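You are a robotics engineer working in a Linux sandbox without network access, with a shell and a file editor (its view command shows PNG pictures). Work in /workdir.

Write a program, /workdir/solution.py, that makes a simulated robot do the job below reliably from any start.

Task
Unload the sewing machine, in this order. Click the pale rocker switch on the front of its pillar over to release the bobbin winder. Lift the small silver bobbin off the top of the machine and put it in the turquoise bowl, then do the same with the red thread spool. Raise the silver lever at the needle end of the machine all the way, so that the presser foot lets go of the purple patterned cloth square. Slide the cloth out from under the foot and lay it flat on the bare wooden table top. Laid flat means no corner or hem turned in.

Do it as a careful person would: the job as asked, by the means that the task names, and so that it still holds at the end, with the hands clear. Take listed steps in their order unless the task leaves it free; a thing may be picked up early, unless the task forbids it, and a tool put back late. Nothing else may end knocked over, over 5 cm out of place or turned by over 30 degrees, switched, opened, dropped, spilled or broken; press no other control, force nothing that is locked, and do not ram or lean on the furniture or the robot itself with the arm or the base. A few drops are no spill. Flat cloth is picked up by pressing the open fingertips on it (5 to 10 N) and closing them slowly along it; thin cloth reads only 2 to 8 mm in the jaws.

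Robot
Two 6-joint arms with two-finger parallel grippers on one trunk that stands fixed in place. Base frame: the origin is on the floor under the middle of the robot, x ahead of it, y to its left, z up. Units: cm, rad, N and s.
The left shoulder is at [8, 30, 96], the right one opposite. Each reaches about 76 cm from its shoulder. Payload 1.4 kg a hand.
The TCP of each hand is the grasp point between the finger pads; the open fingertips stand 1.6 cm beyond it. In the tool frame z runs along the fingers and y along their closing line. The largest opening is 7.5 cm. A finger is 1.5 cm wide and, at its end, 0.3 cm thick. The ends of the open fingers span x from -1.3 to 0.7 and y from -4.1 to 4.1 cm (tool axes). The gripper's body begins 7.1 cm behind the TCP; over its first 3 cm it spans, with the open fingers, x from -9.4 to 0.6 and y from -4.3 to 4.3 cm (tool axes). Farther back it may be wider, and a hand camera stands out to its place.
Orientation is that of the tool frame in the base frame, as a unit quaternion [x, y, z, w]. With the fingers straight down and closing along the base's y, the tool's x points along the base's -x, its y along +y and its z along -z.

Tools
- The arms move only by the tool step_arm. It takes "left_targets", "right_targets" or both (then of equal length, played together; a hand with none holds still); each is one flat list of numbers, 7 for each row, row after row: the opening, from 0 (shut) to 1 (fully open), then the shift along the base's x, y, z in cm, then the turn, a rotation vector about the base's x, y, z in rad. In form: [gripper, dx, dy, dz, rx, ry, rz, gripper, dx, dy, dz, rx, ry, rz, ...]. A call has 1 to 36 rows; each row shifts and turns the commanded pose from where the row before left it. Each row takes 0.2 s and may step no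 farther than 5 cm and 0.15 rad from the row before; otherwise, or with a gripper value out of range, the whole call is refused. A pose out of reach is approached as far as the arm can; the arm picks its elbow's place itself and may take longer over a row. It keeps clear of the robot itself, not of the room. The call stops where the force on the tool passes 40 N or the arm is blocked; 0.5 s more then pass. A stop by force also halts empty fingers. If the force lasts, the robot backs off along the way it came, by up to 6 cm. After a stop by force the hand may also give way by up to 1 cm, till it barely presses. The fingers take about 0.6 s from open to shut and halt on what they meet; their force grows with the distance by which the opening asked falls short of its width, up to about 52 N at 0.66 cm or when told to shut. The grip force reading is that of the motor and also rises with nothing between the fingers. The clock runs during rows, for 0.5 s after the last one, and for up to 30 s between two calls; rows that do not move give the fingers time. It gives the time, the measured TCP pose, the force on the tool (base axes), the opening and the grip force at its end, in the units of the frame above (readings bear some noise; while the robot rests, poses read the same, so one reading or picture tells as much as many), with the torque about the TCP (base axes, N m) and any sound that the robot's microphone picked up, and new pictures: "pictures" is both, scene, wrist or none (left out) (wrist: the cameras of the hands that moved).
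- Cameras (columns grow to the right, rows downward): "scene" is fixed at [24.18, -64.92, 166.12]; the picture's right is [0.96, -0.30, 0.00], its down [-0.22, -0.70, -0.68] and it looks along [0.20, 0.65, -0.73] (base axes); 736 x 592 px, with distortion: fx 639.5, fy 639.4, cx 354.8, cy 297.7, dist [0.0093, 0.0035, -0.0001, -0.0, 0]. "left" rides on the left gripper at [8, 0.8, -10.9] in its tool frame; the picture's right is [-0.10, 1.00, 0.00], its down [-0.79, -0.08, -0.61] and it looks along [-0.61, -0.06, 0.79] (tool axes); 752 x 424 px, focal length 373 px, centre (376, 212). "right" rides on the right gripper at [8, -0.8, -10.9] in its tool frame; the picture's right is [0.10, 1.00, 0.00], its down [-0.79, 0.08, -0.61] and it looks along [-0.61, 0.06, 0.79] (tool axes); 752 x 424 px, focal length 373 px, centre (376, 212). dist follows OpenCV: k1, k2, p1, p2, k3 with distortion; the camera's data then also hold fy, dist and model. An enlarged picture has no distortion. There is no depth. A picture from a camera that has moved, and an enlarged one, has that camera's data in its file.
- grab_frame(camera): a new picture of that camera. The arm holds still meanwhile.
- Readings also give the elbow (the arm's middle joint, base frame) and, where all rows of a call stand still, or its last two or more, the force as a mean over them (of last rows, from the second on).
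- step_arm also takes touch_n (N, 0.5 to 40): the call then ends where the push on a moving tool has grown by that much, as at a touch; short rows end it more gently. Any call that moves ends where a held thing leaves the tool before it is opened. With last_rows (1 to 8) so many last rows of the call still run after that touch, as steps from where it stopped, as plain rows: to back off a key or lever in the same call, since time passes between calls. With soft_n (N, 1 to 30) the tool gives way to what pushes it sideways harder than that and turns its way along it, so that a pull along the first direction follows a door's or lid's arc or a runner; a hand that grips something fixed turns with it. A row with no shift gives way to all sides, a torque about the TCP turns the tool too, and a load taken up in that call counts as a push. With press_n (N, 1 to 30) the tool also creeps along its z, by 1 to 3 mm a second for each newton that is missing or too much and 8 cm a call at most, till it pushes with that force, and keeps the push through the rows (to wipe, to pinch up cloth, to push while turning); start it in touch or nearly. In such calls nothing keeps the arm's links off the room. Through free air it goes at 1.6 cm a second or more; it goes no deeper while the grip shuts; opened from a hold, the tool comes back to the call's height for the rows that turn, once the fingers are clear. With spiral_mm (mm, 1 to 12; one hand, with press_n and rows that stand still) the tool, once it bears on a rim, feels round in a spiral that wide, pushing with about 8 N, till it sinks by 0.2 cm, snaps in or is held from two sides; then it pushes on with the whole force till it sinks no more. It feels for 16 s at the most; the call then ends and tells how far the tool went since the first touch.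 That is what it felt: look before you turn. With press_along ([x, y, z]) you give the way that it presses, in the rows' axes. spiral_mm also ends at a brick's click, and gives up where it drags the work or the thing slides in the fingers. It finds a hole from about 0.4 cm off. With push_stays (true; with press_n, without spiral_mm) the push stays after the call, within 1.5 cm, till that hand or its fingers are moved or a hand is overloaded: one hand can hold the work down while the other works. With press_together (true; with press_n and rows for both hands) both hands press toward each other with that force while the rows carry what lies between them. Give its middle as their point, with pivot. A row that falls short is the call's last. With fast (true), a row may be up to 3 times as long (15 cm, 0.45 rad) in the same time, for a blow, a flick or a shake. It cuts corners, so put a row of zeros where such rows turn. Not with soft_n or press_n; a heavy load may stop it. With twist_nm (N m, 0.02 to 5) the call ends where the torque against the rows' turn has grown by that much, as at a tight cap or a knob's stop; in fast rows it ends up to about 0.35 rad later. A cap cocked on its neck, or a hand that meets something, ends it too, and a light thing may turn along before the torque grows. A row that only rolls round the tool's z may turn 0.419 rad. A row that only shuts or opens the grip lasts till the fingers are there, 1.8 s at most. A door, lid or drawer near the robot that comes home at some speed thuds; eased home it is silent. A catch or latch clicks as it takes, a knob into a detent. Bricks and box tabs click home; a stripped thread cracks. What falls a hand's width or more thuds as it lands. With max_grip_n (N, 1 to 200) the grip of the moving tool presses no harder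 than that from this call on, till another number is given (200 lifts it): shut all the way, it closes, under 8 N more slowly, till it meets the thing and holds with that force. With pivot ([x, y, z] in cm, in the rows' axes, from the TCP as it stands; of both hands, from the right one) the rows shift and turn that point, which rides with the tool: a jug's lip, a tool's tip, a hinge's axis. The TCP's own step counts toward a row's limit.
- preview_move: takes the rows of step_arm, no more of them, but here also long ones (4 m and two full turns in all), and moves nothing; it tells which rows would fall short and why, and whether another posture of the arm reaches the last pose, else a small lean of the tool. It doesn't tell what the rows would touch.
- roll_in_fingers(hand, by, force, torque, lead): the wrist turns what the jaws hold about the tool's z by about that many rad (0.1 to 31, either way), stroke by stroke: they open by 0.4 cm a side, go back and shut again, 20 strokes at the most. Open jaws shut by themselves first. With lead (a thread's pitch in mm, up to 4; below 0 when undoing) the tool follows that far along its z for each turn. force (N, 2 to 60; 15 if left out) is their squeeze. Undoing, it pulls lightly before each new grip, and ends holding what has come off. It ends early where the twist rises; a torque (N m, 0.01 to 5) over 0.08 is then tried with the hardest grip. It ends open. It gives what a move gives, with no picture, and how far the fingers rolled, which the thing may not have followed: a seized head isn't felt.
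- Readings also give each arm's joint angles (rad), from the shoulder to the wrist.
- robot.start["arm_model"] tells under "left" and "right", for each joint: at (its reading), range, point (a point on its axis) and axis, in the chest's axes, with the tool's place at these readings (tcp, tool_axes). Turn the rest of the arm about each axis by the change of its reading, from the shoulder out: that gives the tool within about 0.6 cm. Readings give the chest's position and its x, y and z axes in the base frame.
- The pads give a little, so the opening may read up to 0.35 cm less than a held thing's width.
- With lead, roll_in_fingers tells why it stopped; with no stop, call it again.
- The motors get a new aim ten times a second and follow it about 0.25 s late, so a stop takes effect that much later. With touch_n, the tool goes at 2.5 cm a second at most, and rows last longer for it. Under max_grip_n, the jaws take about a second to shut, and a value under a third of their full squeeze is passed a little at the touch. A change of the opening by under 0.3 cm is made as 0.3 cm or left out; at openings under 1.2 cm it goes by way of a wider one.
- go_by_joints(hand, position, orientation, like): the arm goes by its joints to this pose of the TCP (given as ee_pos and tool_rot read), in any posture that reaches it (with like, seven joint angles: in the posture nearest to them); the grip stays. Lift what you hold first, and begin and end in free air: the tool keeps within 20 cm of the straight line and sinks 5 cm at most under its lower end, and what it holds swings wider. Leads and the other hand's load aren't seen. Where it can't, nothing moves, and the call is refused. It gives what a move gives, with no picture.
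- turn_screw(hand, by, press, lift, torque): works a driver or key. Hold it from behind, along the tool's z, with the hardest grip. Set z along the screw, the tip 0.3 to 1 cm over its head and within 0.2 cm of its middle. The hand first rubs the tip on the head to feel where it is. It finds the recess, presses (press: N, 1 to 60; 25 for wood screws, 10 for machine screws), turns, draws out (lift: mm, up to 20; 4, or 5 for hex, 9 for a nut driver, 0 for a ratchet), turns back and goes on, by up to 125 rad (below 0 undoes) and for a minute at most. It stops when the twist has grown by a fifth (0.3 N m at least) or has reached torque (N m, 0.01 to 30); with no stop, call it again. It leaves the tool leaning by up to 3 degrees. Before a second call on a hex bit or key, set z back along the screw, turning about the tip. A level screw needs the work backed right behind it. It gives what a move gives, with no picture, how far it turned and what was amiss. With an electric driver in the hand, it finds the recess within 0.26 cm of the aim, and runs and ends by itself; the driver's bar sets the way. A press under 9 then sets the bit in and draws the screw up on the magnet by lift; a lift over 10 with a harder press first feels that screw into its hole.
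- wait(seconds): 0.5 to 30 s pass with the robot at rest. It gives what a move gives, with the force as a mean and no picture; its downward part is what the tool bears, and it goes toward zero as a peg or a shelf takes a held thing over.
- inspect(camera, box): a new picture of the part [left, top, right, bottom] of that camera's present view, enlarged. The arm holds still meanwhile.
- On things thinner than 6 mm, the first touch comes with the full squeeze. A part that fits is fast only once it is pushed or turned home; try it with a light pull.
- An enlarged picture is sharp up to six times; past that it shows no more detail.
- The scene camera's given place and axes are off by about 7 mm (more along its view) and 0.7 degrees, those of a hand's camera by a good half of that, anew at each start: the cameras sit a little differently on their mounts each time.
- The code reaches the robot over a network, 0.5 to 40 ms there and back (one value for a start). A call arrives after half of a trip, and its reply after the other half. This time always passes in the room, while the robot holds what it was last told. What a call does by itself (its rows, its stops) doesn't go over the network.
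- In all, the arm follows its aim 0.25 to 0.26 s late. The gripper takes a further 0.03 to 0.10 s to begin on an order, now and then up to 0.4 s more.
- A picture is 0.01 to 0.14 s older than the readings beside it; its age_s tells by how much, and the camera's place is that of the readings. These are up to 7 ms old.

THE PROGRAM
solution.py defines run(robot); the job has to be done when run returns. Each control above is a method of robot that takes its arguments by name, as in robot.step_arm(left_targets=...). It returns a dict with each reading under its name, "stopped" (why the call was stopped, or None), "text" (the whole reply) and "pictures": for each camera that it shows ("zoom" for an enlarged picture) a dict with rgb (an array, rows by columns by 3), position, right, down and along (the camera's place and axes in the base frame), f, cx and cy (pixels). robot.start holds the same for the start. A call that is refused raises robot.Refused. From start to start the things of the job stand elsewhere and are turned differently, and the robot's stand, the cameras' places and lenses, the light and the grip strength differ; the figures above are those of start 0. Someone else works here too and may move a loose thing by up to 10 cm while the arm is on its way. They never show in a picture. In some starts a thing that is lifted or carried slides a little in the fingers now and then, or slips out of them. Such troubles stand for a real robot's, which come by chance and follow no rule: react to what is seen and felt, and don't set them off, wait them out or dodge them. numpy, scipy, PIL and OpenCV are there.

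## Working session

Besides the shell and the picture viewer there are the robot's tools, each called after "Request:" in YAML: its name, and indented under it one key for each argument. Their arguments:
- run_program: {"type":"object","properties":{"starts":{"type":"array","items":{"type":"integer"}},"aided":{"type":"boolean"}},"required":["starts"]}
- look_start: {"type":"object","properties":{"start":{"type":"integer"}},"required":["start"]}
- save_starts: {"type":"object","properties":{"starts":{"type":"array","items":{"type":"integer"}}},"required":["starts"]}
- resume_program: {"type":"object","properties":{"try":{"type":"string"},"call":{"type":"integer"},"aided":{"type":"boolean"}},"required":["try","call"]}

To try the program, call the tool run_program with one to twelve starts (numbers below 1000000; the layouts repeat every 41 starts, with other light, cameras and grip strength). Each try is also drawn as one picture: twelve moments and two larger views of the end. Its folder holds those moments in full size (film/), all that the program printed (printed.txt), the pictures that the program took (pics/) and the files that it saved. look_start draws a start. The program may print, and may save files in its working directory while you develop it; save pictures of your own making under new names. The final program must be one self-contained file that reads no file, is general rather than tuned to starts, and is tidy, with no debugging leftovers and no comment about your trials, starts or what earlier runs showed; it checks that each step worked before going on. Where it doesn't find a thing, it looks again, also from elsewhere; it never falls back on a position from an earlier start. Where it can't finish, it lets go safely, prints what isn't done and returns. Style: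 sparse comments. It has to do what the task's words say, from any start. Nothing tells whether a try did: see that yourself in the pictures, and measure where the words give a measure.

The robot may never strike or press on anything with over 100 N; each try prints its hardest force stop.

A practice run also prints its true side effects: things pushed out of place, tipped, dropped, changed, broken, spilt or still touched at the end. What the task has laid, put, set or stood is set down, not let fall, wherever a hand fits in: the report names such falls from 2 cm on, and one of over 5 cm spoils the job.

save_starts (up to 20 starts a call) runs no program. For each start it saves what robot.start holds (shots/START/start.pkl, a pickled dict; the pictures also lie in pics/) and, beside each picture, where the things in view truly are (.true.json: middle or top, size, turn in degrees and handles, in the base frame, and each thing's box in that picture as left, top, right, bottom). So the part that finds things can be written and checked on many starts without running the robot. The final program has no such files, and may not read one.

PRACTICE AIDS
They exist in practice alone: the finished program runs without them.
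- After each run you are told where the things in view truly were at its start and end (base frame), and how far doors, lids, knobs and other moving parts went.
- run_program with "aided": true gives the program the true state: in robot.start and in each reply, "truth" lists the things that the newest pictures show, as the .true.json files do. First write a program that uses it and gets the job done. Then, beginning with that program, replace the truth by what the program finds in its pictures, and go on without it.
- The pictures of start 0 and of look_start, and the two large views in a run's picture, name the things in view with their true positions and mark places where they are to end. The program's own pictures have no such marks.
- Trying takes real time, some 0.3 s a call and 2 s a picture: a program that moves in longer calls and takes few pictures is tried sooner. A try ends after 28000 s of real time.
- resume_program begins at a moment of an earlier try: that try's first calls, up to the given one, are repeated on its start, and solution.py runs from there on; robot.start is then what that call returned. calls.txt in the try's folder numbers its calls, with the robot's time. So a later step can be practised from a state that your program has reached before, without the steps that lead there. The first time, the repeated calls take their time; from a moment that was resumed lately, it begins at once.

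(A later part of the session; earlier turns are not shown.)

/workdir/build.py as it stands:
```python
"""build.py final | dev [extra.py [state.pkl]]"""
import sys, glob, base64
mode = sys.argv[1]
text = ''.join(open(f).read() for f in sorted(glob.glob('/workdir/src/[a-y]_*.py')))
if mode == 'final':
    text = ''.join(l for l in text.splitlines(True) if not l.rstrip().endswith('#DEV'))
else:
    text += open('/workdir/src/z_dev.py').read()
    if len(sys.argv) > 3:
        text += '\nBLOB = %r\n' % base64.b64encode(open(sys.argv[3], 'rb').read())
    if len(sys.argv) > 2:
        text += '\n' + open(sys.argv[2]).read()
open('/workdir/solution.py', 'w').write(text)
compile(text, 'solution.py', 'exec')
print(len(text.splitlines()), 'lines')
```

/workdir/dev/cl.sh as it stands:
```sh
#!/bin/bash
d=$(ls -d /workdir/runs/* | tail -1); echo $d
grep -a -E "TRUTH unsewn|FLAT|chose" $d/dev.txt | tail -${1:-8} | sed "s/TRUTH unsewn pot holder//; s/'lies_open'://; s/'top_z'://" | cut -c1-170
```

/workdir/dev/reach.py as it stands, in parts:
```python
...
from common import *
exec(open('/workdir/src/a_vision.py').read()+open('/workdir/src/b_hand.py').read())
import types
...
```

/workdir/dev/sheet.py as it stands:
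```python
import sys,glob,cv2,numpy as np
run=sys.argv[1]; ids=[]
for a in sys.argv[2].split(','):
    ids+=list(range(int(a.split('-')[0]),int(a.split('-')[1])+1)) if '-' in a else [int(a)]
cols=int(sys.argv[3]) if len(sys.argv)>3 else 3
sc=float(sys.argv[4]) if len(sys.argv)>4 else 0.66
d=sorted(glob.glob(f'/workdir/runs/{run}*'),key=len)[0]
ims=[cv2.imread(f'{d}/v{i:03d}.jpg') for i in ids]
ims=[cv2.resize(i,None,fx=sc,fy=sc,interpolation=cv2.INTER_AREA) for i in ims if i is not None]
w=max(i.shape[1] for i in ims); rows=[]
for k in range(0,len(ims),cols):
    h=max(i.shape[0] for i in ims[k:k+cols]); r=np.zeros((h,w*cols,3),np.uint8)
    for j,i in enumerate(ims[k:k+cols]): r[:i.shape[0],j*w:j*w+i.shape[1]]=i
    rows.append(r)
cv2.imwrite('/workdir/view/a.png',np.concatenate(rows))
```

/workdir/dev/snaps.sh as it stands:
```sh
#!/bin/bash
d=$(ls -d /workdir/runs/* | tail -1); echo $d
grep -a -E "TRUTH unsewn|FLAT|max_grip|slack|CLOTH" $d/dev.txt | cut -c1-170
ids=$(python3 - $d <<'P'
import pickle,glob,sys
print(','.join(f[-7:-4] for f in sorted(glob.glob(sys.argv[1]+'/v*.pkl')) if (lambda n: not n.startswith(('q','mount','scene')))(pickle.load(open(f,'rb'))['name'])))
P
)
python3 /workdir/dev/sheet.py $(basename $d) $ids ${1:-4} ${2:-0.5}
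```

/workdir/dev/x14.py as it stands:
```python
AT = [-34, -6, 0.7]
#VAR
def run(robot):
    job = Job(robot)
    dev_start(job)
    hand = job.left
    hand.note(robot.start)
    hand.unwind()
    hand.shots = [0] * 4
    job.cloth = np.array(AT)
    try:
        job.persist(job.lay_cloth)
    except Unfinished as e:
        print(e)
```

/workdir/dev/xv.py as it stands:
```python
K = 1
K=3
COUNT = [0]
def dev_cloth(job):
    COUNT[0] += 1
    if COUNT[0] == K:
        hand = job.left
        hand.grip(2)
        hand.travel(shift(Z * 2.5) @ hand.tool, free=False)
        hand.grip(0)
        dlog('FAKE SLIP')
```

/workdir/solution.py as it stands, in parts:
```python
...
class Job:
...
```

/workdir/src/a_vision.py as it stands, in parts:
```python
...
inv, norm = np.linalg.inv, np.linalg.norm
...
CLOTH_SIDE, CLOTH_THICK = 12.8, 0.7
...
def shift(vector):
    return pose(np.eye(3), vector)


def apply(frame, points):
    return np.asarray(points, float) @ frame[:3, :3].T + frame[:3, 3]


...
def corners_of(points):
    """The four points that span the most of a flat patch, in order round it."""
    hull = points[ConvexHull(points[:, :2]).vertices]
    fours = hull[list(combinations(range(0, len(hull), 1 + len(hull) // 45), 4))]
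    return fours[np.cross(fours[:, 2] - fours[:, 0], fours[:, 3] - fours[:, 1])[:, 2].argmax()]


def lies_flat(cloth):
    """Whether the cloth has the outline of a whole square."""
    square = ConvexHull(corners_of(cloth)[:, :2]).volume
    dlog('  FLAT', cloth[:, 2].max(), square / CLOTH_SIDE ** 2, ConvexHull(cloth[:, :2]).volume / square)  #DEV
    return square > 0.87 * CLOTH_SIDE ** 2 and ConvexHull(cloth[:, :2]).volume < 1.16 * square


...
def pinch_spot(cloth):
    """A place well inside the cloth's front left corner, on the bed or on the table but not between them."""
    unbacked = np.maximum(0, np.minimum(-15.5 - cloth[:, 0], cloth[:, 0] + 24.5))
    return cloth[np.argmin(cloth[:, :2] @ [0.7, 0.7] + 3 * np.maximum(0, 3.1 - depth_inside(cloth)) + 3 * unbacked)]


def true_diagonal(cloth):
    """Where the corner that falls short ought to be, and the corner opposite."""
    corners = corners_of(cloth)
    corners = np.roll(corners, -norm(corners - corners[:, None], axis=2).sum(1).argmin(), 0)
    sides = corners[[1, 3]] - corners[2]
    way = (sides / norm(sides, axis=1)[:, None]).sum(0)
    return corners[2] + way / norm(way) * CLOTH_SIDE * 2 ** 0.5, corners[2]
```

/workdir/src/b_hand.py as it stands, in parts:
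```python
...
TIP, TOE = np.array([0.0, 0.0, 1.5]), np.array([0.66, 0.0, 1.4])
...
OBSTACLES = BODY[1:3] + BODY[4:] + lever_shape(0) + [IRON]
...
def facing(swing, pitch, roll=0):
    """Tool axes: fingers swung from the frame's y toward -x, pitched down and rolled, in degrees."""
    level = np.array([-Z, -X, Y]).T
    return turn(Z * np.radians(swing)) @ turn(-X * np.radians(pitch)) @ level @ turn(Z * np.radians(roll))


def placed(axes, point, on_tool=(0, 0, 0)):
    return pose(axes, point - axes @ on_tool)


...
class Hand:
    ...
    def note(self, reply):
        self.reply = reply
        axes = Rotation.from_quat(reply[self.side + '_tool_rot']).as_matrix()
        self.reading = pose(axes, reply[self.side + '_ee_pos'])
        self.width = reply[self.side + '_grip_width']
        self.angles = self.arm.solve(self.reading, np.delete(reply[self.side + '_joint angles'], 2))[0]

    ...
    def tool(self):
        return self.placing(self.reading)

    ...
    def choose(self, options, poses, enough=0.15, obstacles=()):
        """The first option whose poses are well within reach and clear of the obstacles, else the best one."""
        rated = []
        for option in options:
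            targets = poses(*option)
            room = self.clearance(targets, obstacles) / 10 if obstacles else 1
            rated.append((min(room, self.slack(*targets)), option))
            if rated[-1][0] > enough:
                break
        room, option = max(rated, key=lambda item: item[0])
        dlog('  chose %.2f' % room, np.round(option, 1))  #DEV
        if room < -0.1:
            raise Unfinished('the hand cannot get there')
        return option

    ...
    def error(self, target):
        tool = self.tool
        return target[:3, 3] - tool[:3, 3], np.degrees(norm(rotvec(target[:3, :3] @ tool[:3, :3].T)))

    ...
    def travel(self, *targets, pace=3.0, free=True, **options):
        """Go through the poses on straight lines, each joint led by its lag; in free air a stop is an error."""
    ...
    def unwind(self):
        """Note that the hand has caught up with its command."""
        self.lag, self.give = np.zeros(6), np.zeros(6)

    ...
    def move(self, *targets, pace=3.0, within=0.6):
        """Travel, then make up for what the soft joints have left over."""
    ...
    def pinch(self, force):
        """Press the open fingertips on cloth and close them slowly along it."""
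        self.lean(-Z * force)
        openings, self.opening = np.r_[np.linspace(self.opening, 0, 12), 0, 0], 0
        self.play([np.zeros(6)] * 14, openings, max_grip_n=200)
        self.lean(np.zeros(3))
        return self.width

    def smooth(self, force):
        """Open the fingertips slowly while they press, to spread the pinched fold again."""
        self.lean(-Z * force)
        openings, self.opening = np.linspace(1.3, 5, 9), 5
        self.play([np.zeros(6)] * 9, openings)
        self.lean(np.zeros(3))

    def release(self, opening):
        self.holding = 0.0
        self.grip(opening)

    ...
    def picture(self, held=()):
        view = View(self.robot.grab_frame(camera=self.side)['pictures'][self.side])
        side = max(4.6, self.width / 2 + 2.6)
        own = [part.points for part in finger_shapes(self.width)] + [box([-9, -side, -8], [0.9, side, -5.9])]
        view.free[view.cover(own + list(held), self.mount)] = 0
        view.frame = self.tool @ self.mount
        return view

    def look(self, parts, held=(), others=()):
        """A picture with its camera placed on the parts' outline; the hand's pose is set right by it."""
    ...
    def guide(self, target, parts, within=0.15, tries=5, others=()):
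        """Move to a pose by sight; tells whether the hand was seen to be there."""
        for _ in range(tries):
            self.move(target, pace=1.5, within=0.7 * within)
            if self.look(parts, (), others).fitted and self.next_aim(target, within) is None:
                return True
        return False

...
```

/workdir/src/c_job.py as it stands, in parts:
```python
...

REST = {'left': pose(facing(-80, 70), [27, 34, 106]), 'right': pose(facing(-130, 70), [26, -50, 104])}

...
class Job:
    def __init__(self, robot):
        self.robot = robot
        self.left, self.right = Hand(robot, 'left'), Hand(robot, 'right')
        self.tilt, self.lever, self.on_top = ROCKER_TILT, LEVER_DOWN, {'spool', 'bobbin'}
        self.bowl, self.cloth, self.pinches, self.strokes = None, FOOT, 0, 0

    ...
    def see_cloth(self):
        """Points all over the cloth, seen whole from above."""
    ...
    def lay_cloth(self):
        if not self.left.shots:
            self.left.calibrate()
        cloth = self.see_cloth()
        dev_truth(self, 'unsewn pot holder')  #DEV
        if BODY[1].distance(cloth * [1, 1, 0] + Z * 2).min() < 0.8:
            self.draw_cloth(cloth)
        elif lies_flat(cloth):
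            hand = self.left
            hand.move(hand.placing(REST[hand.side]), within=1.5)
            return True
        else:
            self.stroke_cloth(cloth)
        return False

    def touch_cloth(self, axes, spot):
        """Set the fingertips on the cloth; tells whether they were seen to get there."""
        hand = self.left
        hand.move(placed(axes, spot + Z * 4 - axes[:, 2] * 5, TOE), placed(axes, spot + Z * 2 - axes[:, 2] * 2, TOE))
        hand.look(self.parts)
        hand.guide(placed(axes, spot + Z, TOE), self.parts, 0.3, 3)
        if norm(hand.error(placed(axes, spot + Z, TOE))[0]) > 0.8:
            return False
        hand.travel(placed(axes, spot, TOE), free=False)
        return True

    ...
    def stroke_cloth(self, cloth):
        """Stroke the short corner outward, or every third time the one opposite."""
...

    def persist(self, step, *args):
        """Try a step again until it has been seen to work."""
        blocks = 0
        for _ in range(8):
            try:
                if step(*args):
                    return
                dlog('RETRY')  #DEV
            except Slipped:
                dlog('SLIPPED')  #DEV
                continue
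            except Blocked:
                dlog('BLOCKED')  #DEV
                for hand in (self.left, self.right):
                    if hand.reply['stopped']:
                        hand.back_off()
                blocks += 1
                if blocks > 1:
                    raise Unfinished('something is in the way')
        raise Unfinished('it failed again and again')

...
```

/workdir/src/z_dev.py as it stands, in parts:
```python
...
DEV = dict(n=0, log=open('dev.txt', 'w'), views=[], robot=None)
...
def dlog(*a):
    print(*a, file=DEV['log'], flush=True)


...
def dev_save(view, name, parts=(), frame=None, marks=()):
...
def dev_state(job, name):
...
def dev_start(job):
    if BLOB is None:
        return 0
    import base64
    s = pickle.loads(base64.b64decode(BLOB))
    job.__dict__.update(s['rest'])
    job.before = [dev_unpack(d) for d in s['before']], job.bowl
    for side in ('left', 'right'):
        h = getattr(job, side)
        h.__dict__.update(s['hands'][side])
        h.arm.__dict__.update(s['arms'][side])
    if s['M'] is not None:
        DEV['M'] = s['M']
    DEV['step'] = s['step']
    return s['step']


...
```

View /workdir/view/a.png

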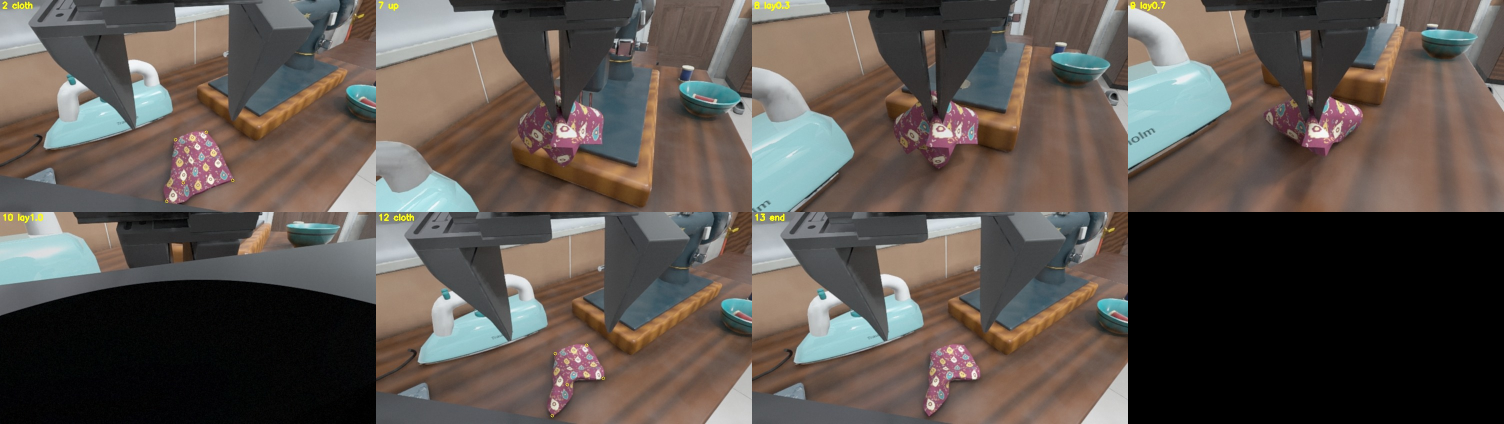

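```bash
cd /workdir; cat > dev/x15.py <<'E'
AT, INSET, OPEN, UP, PICK = (-34, -6, 1), 2.3, 3.5, 12, 0
#VAR
def snap(job, name):
    r = job.robot.grab_frame(camera='scene')
    c = [x for x in r['truth'] if x['name'] == 'unsewn pot holder'] if 'truth' in r else []
    dev_save(job.left.picture(), name)
    if c:
        dlog('  TRUTH unsewn', name, c[0]['lies_open'], apply(inv(job.left.machine), c[0]['own_corners']).round(1).tolist())

def run(robot):
    job = Job(robot)
    dev_start(job)
    hand = job.left
    hand.note(robot.start)
    hand.unwind()
    job.cloth, hand.shots = np.array(AT), [0] * 4
    cloth = job.see_cloth()
    corners = corners_of(cloth)
    ends = np.roll(corners, -1, 0)
    lengths = norm(ends - corners, axis=1)
    outs = np.cross(ends - corners, Z) / lengths[:, None]
    i = np.argsort(np.abs(lengths - CLOTH_SIDE) + outs @ [0.5, 1.5, 0])[PICK]
    out = outs[i]
    spot = (corners[i] + ends[i]) / 2 - out * INSET
    swing = (np.degrees(np.arctan2(out[1], out[0])) + 150) % 180 - 150
    middle = np.array([-32, -6, 0])
    def poses(pitch):
        axes = facing(swing, pitch)
        return [placed(axes, p, TOE) for p in (spot, spot + Z * 7, middle - 5 * out + Z * UP, middle + 5.5 * out + Z * 0.9)]
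    pitch, = hand.choose([(p,) for p in (70, 80, 90)], poses, 0.1, OBSTACLES)
    dlog('slack', swing, pitch, out, spot)
    hand.opening = OPEN
    job.touch_cloth(facing(swing, pitch), spot)
    hand.pinch(8)
    _, up, a, b = poses(pitch)
    hand.travel(up, a, pace=1.5)
    snap(job, 'up')
    for k in (0.33, 0.66, 1):
        hand.travel(shift(k * (b - a)[:3, 3]) @ a, pace=1.0, free=False)
        snap(job, 'lay%.1f' % k)
    hand.smooth(3.5)
    hand.release(4.5)
    hand.travel(shift(Z * 5) @ hand.tool)
    job.cloth = middle
    lies_flat(job.see_cloth())
    snap(job, 'end')
E
python3 build.py dev dev/x15.py runs/048_start106/state_pinched.pkl
```

```text
1509 lines
```

Request:
resume_program:
  try: "049_start106"
  call: 164
  aided: true

```text
start 106: the program ran to its end; ended at 269 s after 30 calls; force stops 0; side effects: none; picture: runs/052_start106/film.png
truly, at the start (base frame, cm): bobbin winder clutch middle [62.8, -15.0, 95.0], turned to 16.0 degrees (shut 0.0, open 16.0); bobbin middle [66.8, -13.1, 101.2], turned -135.0 degrees; turquoise bowl middle [49.9, -24.5, 78.5], turned -140.0 degrees; red thread spool middle [61.5, -7.8, 102.4], turned -135.0 degrees; presser foot lever middle [46.3, 9.1, 90.3], turned to 50.0 degrees (shut 0.0, open 50.0); unsewn pot holder middle [48.2, 3.2, 81.8], its own corners [[38.8, 3.6, 81.9], [47.7, -5.6, 81.8], [57.2, 2.8, 81.8], [48.4, 12.0, 81.8]], 100% lying open; mending table top [33.2, 21.9, 76.0], turned -45.0 degrees; iron heat dial middle [37.8, 35.7, 83.9], turned to 0.0 degrees (shut 0.0, open 270.0); iron middle [36.8, 36.8, 83.6], turned -45.0 degrees; blue thread spool middle [63.6, -35.4, 78.2], turned -135.0 degrees; stitch length knob middle [62.4, -15.4, 89.0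], turned to 0.0 degrees (shut 0.0, open 180.0); presser foot middle [49.2, 5.4, 83.7], slid to 1.2 (shut 0.0, open 1.2); iron cord middle [25.3, 59.9, 80.9]; thread tension knob middle [45.7, 2.6, 94.5], turned to 0.0 degrees (shut 0.0, open 240.0); sewing machine middle [58.0, -4.2, 88.7], turned -45.0 degrees; sewing machine flywheel middle [70.4, -16.6, 96.5], turned to -0.0 degrees (shut 0.0, open 360.0)
truly, at the end (base frame, cm): bobbin winder clutch middle [62.8, -15.0, 95.1], turned to 0.0 degrees (shut 0.0, open 16.0); bobbin middle [49.6, -22.7, 77.4], turned -63.0 degrees; turquoise bowl middle [49.9, -24.5, 78.5], turned -140.0 degrees; red thread spool middle [50.2, -24.9, 77.9], turned -63.0 degrees; presser foot lever middle [45.8, 9.7, 92.0], turned to 0.0 degrees (shut 0.0, open 50.0); unsewn pot holder middle [30.0, 14.6, 76.4], its own corners [[21.3, 17.3, 76.3], [27.3, 6.4, 76.3], [38.5, 11.7, 76.5], [32.7, 22.8, 76.3]], 100% lying open; mending table top [33.2, 21.9, 76.0], turned -45.0 degrees; thread tension knob middle [45.7, 2.6, 94.5], turned to 0.0 degrees (shut 0.0, open 240.0); iron heat dial middle [37.8, 35.7, 83.9], turned to 0.0 degrees (shut 0.0, open 270.0); iron middle [36.8, 36.8, 83.6], turned -45.0 degrees; sewing machine middle [58.0, -4.2, 88.7], turned -45.0 degrees
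truly, parts that move: bobbin winder clutch turns from 0 (shut) to 16 (open) degrees: 16 at the start, 0 to 16 on the way, 0 at the end; presser foot lever turns from 0 (shut) to 50 (open) degrees: 50 at the start, 0 to 50 on the way, 0 at the end; iron heat dial turns from 0 (shut) to 270 (open) degrees: 0 at the start, 0 to 0 on the way, 0 at the end; stitch length knob turns from 0 (shut) to 180 (open) degrees: 0 at the start, 0 to 0 on the way, 0 at the end; presser foot slides from 0 (shut) to 12 (open) mm: 12 at the start, 0 to 12 on the way, 0 at the end; thread tension knob turns from 0 (shut) to 240 (open) degrees: 0 at the start, 0 to 0 on the way, 0 at the end; sewing machine flywheel turns from 0 (shut) to 360 (open) degrees: -0 at the start, -0 to -0 on the way, -0 at the end
```

```bash
cd /workdir; bash dev/snaps.sh
```

```text
/workdir/runs/052_start106
  CLOTH [[-42.5, -10.3, 0.7], [-31.4, -14.0, 0.7], [-27.6, -2.2, 0.7], [-34.3, -0.0, 0.7]] sides [13.17 11.74 12.33  7.07] spot [-38.62  -9.27   0.7 ]
slack -107.98301402989537 80 [-0.31 -0.95  0.  ] [-36.25  -9.97   0.7 ]
t240.0 l 14 d [0. 0. 0.] 0 {'max_grip_n': 200} -> [-36.02 -10.04   1.9 ] pitch 80 w 0.68 g 0.8 F [-0.92 -0.49  1.  ] stopped in row 10 (left hand): the held thing left th
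  TRUTH unsewn up 0.28 [[-34.0, -2.0, 12.3], [-26.6, -2.0, 8.7], [-25.0, 2.2, 2.3], [-35.5, 2.0, 2.1]]
  TRUTH unsewn lay0.3 0.41 [[-34.1, -5.5, 7.1], [-27.6, -5.1, 4.6], [-24.9, -1.2, 0.3], [-35.8, 0.6, 0.3]]
  TRUTH unsewn lay0.7 0.57 [[-34.3, -8.1, 2.8], [-29.3, -9.5, 1.8], [-24.8, -1.7, 0.3], [-35.8, 0.6, 0.3]]
  TRUTH unsewn lay1.0 0.83 [[-34.9, -9.7, 0.3], [-29.8, -12.6, 2.4], [-24.7, -1.9, 0.4], [-36.7, 1.7, 0.3]]
  CLOTH [[-41.3, -10.6, 0.7], [-29.5, -14.1, 0.7], [-25.1, -2.9, 0.7], [-37.0, 1.0, 0.7]] sides [12.33 12.28 12.07 12.55] spot [-37.55  -8.77   0.7 ]
  FLAT 0.70000000000001 0.9231779833998356 1.1098496780248923
  TRUTH unsewn end 1.0 [[-40.8, -8.4, 0.3], [-28.8, -12.0, 0.3], [-24.6, -0.3, 0.5], [-36.6, 3.5, 0.3]]
```

View /workdir/view/a.png

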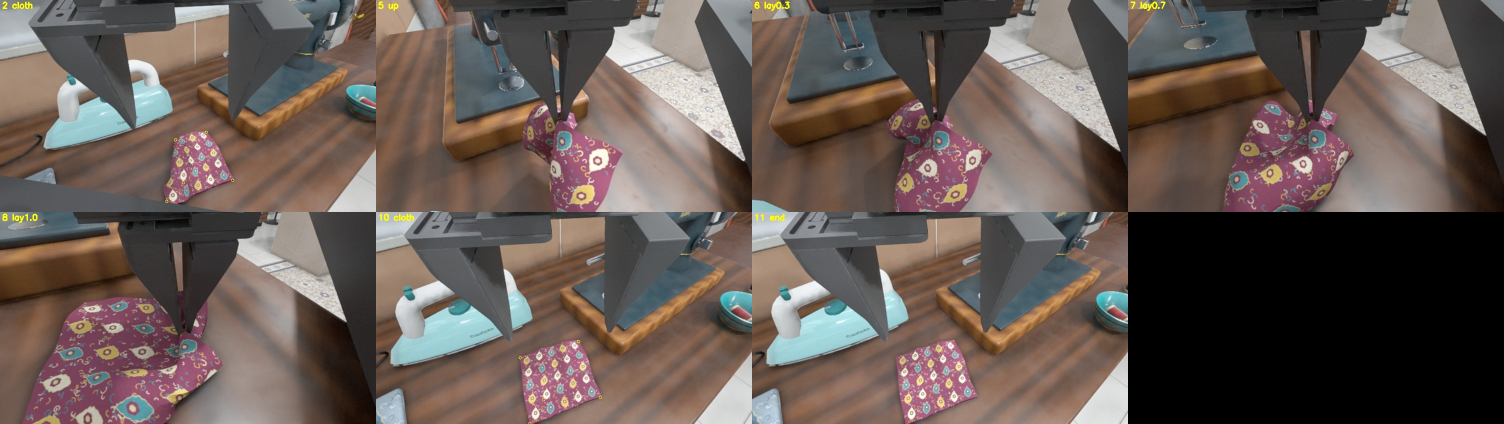

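```bash
cd /workdir; python3 - <<'E'
p='src/a_vision.py'; t=open(p).read()
a=t.index('def true_diagonal(cloth):')
t=t[:a]+'''def whole_hems(cloth):
    """The middle and outward normal of each side, the likeliest whole and handy ones first."""
    starts = corners_of(cloth)
    ends = np.roll(starts, -1, 0)
    lengths = norm(ends - starts, axis=1)
    outs = np.cross(ends - starts, Z) / lengths[:, None]
    order = np.argsort(np.abs(lengths - 0.97 * CLOTH_SIDE) + outs @ [1, 1, 0])
    return list(zip((starts + ends)[order] / 2, outs[order]))
'''
open(p,'w').write(t)

p='src/b_hand.py'; t=open(p).read()
t=t.replace("if room < -0.1:","if room < -0.05:")
open(p,'w').write(t)

p='src/c_job.py'; t=open(p).read()
a=t.index('    def touch_cloth(self'); b=t.index('    def persist(self')
t=t[:a]+'''    def take_cloth(self, grasp):
        """Set the fingertips on the cloth and pinch it, a little harder each time."""
        hand, back = self.left, -grasp[:3, 2]
        hand.move(shift(Z * 4 + back * 5) @ grasp, shift(Z * 2 + back * 2) @ grasp)
        hand.look(self.parts)
        hand.guide(shift(Z) @ grasp, self.parts, 0.3, 3)
        if norm(hand.error(shift(Z) @ grasp)[0]) > 0.8:
            return False
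        hand.travel(grasp, free=False)
        self.pinches += 1
        return hand.pinch(min(7 + self.pinches, 10)) > 0.1

    def carry_cloth(self, cloth, grasp, *path):
        """Take the cloth along the poses and spread the pinch out at the last."""
        hand = self.left
        held = self.take_cloth(grasp)
        dev_state(self, 'pinched')  #DEV
        for target in path:
            if not held or hand.travel(target, pace=1.0, free=False):
                break
            held, self.cloth = hand.width > 0.1, cloth.mean(0) + (target - grasp)[:3, 3]
            dev_cloth(self)  #DEV
        else:
            hand.smooth(3.5)
        hand.release(4.5)
        hand.travel(shift(Z * 3 - hand.tool[:3, 2] * 3) @ hand.tool)

    def draw_cloth(self, cloth):
        """Draw the cloth down onto the table by its front left corner."""
        hand, spot = self.left, pinch_spot(cloth)
        hand.opening = 4.0
        start = hand.choose([(-50, pitch) for pitch in ((50, 40, 35, 30, 25, 22) if spot[2] > 4 else (58, 65, 75, 50))],
                            lambda *angles: [placed(facing(*angles), spot, TOE)], 0.12, OBSTACLES[2:])
        goal = np.array([np.clip(spot[0] - 6, -41, -37), -7, 0])

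        def path(*end):
            for way, turned in ((0.33, 0.15), (0.55, 0.55), (0.76, 0.85), (1, 1)):
                place = spot + way * (goal - spot)
                place[2] = np.interp(place[0], [goal[0], -32, -27, -22.5], [0.9, 1.8, 4.0, 6.5])
                yield placed(facing(*np.add(start, turned * np.subtract(end, start))), place, TOE)
        end = hand.choose([(swing, pitch) for swing in (-75, -65, -50) for pitch in (58, 65, 75, 85)],
                          lambda *angles: list(path(*angles)))
        self.carry_cloth(cloth, placed(facing(*start), spot, TOE), *path(*end))

    def spread_cloth(self, cloth):
        """Lift the cloth by the middle of a hem, so that it hangs open, and lay it down again."""
        hand, hems = self.left, whole_hems(cloth)
        hand.opening, first, self.spreads = 3.5, self.spreads % 2, self.spreads + 1

        def poses(hem, pitch):
            middle, out = hems[hem]
            spot, swing = middle - 2.3 * out, (np.degrees(np.arctan2(out[1], out[0])) + 150) % 180 - 150
            places = spot, spot + Z * 7, BARE_TABLE - 5 * out + Z * 12, BARE_TABLE + 5.5 * out + Z * 0.9
            return [placed(facing(swing, pitch), place, TOE) for place in places]
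        options = [(hem, pitch) for hem in (first, 1 - first, 2) for pitch in (70, 80, 90, 60)]
        dlog('  HEMS', hems)  #DEV
        self.carry_cloth(cloth, *poses(*hand.choose(options, poses, 0.06, OBSTACLES)))

'''+t[b:]
t=t.replace("self.stroke_cloth(cloth)","self.spread_cloth(cloth)").replace("self.pinches, self.strokes","self.pinches, self.spreads")
t=t.replace("""REST = {'left'""","""BARE_TABLE = np.array([-32.0, -6.0, 0.0])
REST = {'left'""")
open(p,'w').write(t)
p='src/z_dev.py'; t=open(p).read()
t=t.replace("    job.__dict__.update(s['rest'])\n","    job.__dict__.update(s['rest'])\n")
open(p,'w').write(t)
E
sed 's/^#VAR/AT=[-26,-5,1]/' dev/x14.py > dev/xv.py; python3 build.py dev dev/xv.py runs/048_start106/state_pinched.pkl; tail -5 runs/051*/calls.txt
```

```text
1480 lines
193 269.0 s step_arm
194 271.2 s step_arm
195 271.2 s grab_frame
196 271.4 s grab_frame
197 271.4 s grab_frame
```

Request:
resume_program:
  try: "048_start106"
  call: 122
  aided: true

```text
start 106: the program ran to its end; ended at 402 s after 123 calls; force stops 0; side effects: none; picture: runs/053_start106/film.png
truly, at the start (base frame, cm): bobbin winder clutch middle [62.8, -15.0, 95.0], turned to 16.0 degrees (shut 0.0, open 16.0); bobbin middle [66.8, -13.1, 101.2], turned -135.0 degrees; turquoise bowl middle [49.9, -24.5, 78.5], turned -140.0 degrees; red thread spool middle [61.5, -7.8, 102.4], turned -135.0 degrees; presser foot lever middle [46.3, 9.1, 90.3], turned to 50.0 degrees (shut 0.0, open 50.0); unsewn pot holder middle [48.2, 3.2, 81.8], its own corners [[38.8, 3.6, 81.9], [47.7, -5.6, 81.8], [57.2, 2.8, 81.8], [48.4, 12.0, 81.8]], 100% lying open; mending table top [33.2, 21.9, 76.0], turned -45.0 degrees; iron heat dial middle [37.8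, 35.7, 83.9], turned to 0.0 degrees (shut 0.0, open 270.0); iron middle [36.8, 36.8, 83.6], turned -45.0 degrees; blue thread spool middle [63.6, -35.4, 78.2], turned -135.0 degrees; stitch length knob middle [62.4, -15.4, 89.0], turned to 0.0 degrees (shut 0.0, open 180.0); presser foot middle [49.2, 5.4, 83.7], slid to 1.2 (shut 0.0, open 1.2); iron cord middle [25.3, 59.9, 80.9]; thread tension knob middle [45.7, 2.6, 94.5], turned to 0.0 degrees (shut 0.0, open 240.0); sewing machine middle [58.0, -4.2, 88.7], turned -45.0 degrees; sewing machine flywheel middle [70.4, -16.6, 96.5], turned to -0.0 degrees (shut 0.0, open 360.0)
truly, at the end (base frame, cm): bobbin winder clutch middle [62.8, -15.0, 95.1], turned to 0.0 degrees (shut 0.0, open 16.0); bobbin middle [49.6, -22.7, 77.4], turned -63.0 degrees; turquoise bowl middle [49.9, -24.5, 78.5], turned -140.0 degrees; red thread spool middle [50.2, -24.9, 77.9], turned -63.0 degrees; presser foot lever middle [45.8, 9.7, 92.0], turned to 0.0 degrees (shut 0.0, open 50.0); unsewn pot holder middle [32.0, 17.0, 76.4], its own corners [[25.0, 22.9, 76.6], [26.5, 10.3, 76.3], [38.7, 11.3, 76.3], [37.3, 23.8, 76.3]], 100% lying open; mending table top [33.2, 21.9, 76.0], turned -45.0 degrees; iron heat dial middle [37.8, 35.7, 83.9], turned to 0.0 degrees (shut 0.0, open 270.0); iron middle [36.8, 36.8, 83.6], turned -45.0 degrees; iron cord middle [25.3, 59.9, 80.9]; thread tension knob middle [45.7, 2.6, 94.5], turned to 0.0 degrees (shut 0.0, open 240.0)
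truly, parts that move: bobbin winder clutch turns from 0 (shut) to 16 (open) degrees: 16 at the start, 0 to 16 on the way, 0 at the end; presser foot lever turns from 0 (shut) to 50 (open) degrees: 50 at the start, 0 to 50 on the way, 0 at the end; iron heat dial turns from 0 (shut) to 270 (open) degrees: 0 at the start, 0 to 0 on the way, 0 at the end; stitch length knob turns from 0 (shut) to 180 (open) degrees: 0 at the start, 0 to 0 on the way, 0 at the end; presser foot slides from 0 (shut) to 12 (open) mm: 12 at the start, 0 to 12 on the way, 0 at the end; thread tension knob turns from 0 (shut) to 240 (open) degrees: 0 at the start, 0 to 0 on the way, 0 at the end; sewing machine flywheel turns from 0 (shut) to 360 (open) degrees: -0 at the start, -0 to -0 on the way, -0 at the end
```

```bash
cd /workdir; bash dev/cl.sh 20; python3 build.py dev dev/x14.py runs/048_start106/state_pinched.pkl
```

```text
/workdir/runs/053_start106
  chose 0.14 [ 0 80]
  chose 0.21 [-30  85]
   [-33.45  -6.58   0.8 ] { 0.72,  79.3} [[-41.4, -6.3, 0.9], [-36.2, -13.3, 3.2], [-31.8, -2.4, 1.2], [-31.1, 0.8, 0.3]]
  FLAT 0.70000000000001 0.62591940609627 1.0869847957301515
  chose 0.14 [ 1 70]
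  chose 0.20 [-30  85]
   [-32.17  -8.27   0.8 ] { 0.66,  79.3} [[-39.3, -5.7, 0.8], [-35.6, -14.7, 3.3], [-29.9, -4.5, 0.9], [-27.2, -2.2, 0.3]]
  FLAT 0.70000000000001 0.5790432376790033 1.1165570125015092
  chose 0.15 [ 0 80]
  chose 0.21 [-30  85]
   [-29.06 -11.81   1.3 ] { 0.49,  79.6} [[-36.2, -10.5, 2.2], [-32.7, -16.9, 3.2], [-26.4, -7.0, 0.9], [-27.4, -6.1, 0.3]]
  FLAT 1.7660172876605813 0.45867138258446377 1.157247209944071
  chose 0.19 [ 1 80]
  chose 0.23 [-30  85]
   [-31.47  -9.12   0.9 ] { 0.71,  79.6} [[-39.7, -10.5, 0.3], [-33.7, -14.7, 3.6], [-27.6, -4.7, 1.9], [-30.5, -1.8, 0.4]]
  FLAT 0.70000000000001 0.6199407763235232 1.1007705657870055
  chose 0.13 [ 0 80]
  chose 0.21 [-30  85]
   [-33.38  -3.39   0.4 ] { 1.0,  77.3} [[-42.5, -4.2, 0.6], [-32.5, -12.0, 0.3], [-24.6, -2.7, 0.3], [-34.4, 5.2, 0.3]]
  FLAT 0.70000000000001 0.9182915718493827 1.095803678001842
1480 lines
```

```bash
cd /workdir; bash dev/snaps.sh 4 0.5 | grep -a -E "TRUTH|max_grip" | sed "s/TRUTH unsewn pot holder//; s/'lies_open'://; s/'top_z'://" | cut -c1-140
```

```text
   [-24.75  -5.23   0.9 ] { 0.69,  79.3} [[-30.7, -10.5, 0.8], [-23.4, -12.2, 3.2], [-26.5, -0.4, 0.9], [-27.7, 1.7, 0.3]]
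t188.6 l 14 d [0. 0. 0.] 0 {'max_grip_n': 200} -> [-26.89  -7.82   1.76] pitch 75 w 0.4 g 53.4 F [ 0.21 -0.78  9.7 ] 
   [-33.94  -5.8    0.9 ] { 0.7,  79.3} [[-41.6, -7.4, 0.8], [-35.0, -13.1, 3.2], [-33.4, -1.1, 0.9], [-33.1, 1.8, 0.3]]
t226.9 l 14 d [0. 0. 0.] 0 {'max_grip_n': 200} -> [-35.44  -4.3    1.92] pitch 80 w 0.0 g 45.3 F [ 1.41 -0.57  9.9 ] 
   [-33.45  -6.58   0.8 ] { 0.72,  79.3} [[-41.4, -6.3, 0.9], [-36.2, -13.3, 3.2], [-31.8, -2.4, 1.2], [-31.1, 0.8, 0.3]]
t249.3 l 14 d [0. 0. 0.] 0 {'max_grip_n': 200} -> [-36.17  -8.24   2.09] pitch 71 w 0.43 g 49.5 F [1.42 0.7  8.4 ] 
   [-32.17  -8.27   0.8 ] { 0.66,  79.3} [[-39.3, -5.7, 0.8], [-35.6, -14.7, 3.3], [-29.9, -4.5, 0.9], [-27.2, -2.2, 0.3]]
t295.0 l 14 d [0. 0. 0.] 0 {'max_grip_n': 200} -> [-31.93  -9.07   1.93] pitch 81 w 0.49 g 15.9 F [-0.14 -0.57 10.7 ] 
   [-29.06 -11.81   1.3 ] { 0.49,  79.6} [[-36.2, -10.5, 2.2], [-32.7, -16.9, 3.2], [-26.4, -7.0, 0.9], [-27.4, -6.1, 0.3]]
t329.0 l 14 d [0. 0. 0.] 0 {'max_grip_n': 200} -> [-27.81 -11.78   2.07] pitch 80 w 0.47 g 46.5 F [-0.71 -0.85  9.7 ] 
   [-31.47  -9.12   0.9 ] { 0.71,  79.6} [[-39.7, -10.5, 0.3], [-33.7, -14.7, 3.6], [-27.6, -4.7, 1.9], [-30.5, -1.8, 0.4]]
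t367.7 l 14 d [0. 0. 0.] 0 {'max_grip_n': 200} -> [-33.26  -7.77   1.99] pitch 80 w 1.84 g 0.3 F [-0.57  0.14  1.7 ] stopped in row 6 (left 
   [-33.38  -3.39   0.4 ] { 1.0,  77.3} [[-42.5, -4.2, 0.6], [-32.5, -12.0, 0.3], [-24.6, -2.7, 0.3], [-34.4, 5.2, 0.3]]
```

View /workdir/view/a.png

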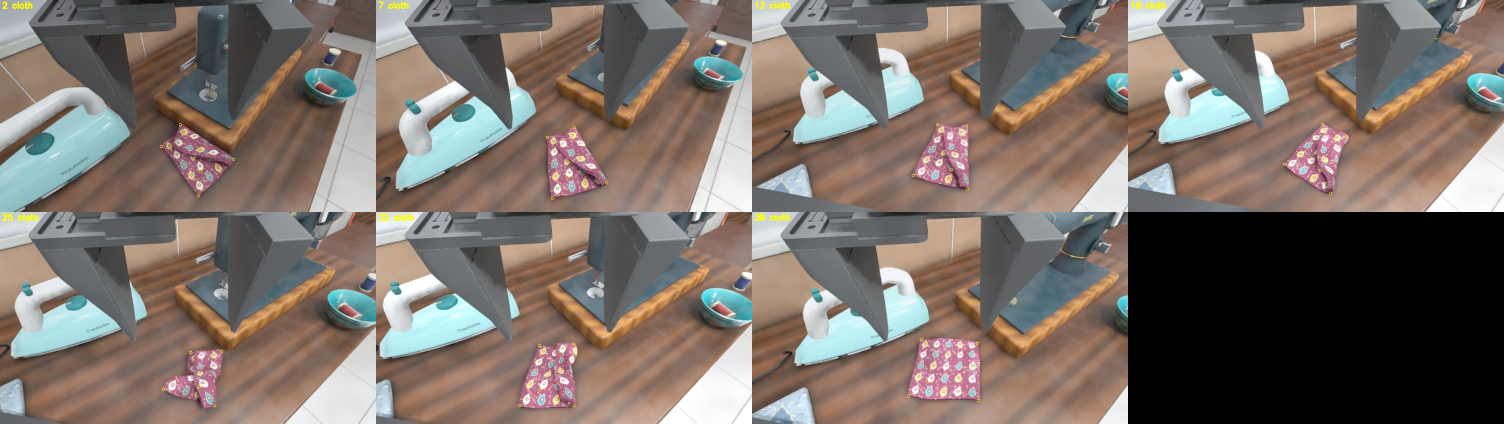

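```bash
cd /workdir && ls && ls dev | head -100 && wc -l src/*.py && cat build.py
```

```text
build.py
dev
pics
runs
shots
solution.py
src
src_old1
src_old2
start0
view
F.pkl
ba.pkl
ba.py
cl.sh
clear.py
common.py
fing0.py
head0.py
id1.py
id2.py
id3.py
id4.py
id5.py
joint.py
kin.py
lib.py
looks.pkl
looks.py
model0.py
pin.py
reach.py
rec.sh
res.sh
sheet.py
snaps.sh
sum.py
t1.py
t10.py
t11.py
t12.py
t13.py
t14.py
t15.py
t16.py
t17.py
t18.py
t19.py
t2.py
t20.py
t21.py
t22.py
t23.py
t24.py
t25.py
t26.py
t27.py
t28.py
t29.py
t3.py
t30.py
t31.py
t32.py
t33.py
t3b.py
t3c.py
t4.py
t5.py
t6.py
t7.py
t8.py
t9.py
v0.py
var.sh
x0.py
x1.py
x10.py
x11.py
x12.py
x13.py
x14.py
x15.py
x2.py
x3.py
x4.py
x5.py
x6.py
x7.py
x8.py
x9.py
xv.py
zs.py
  573 src/a_vision.py
  337 src/b_hand.py
  429 src/c_job.py
  124 src/z_dev.py
 1463 total
"""build.py final | dev [extra.py [state.pkl]]"""
import sys, glob, base64
mode = sys.argv[1]
text = ''.join(open(f).read() for f in sorted(glob.glob('/workdir/src/[a-y]_*.py')))
if mode == 'final':
    text = ''.join(l for l in text.splitlines(True) if not l.rstrip().endswith('#DEV'))
else:
    text += open('/workdir/src/z_dev.py').read()
    if len(sys.argv) > 3:
        text += '\nBLOB = %r\n' % base64.b64encode(open(sys.argv[3], 'rb').read())
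    if len(sys.argv) > 2:
        text += '\n' + open(sys.argv[2]).read()
open('/workdir/solution.py', 'w').write(text)
compile(text, 'solution.py', 'exec')
print(len(text.splitlines()), 'lines')
```

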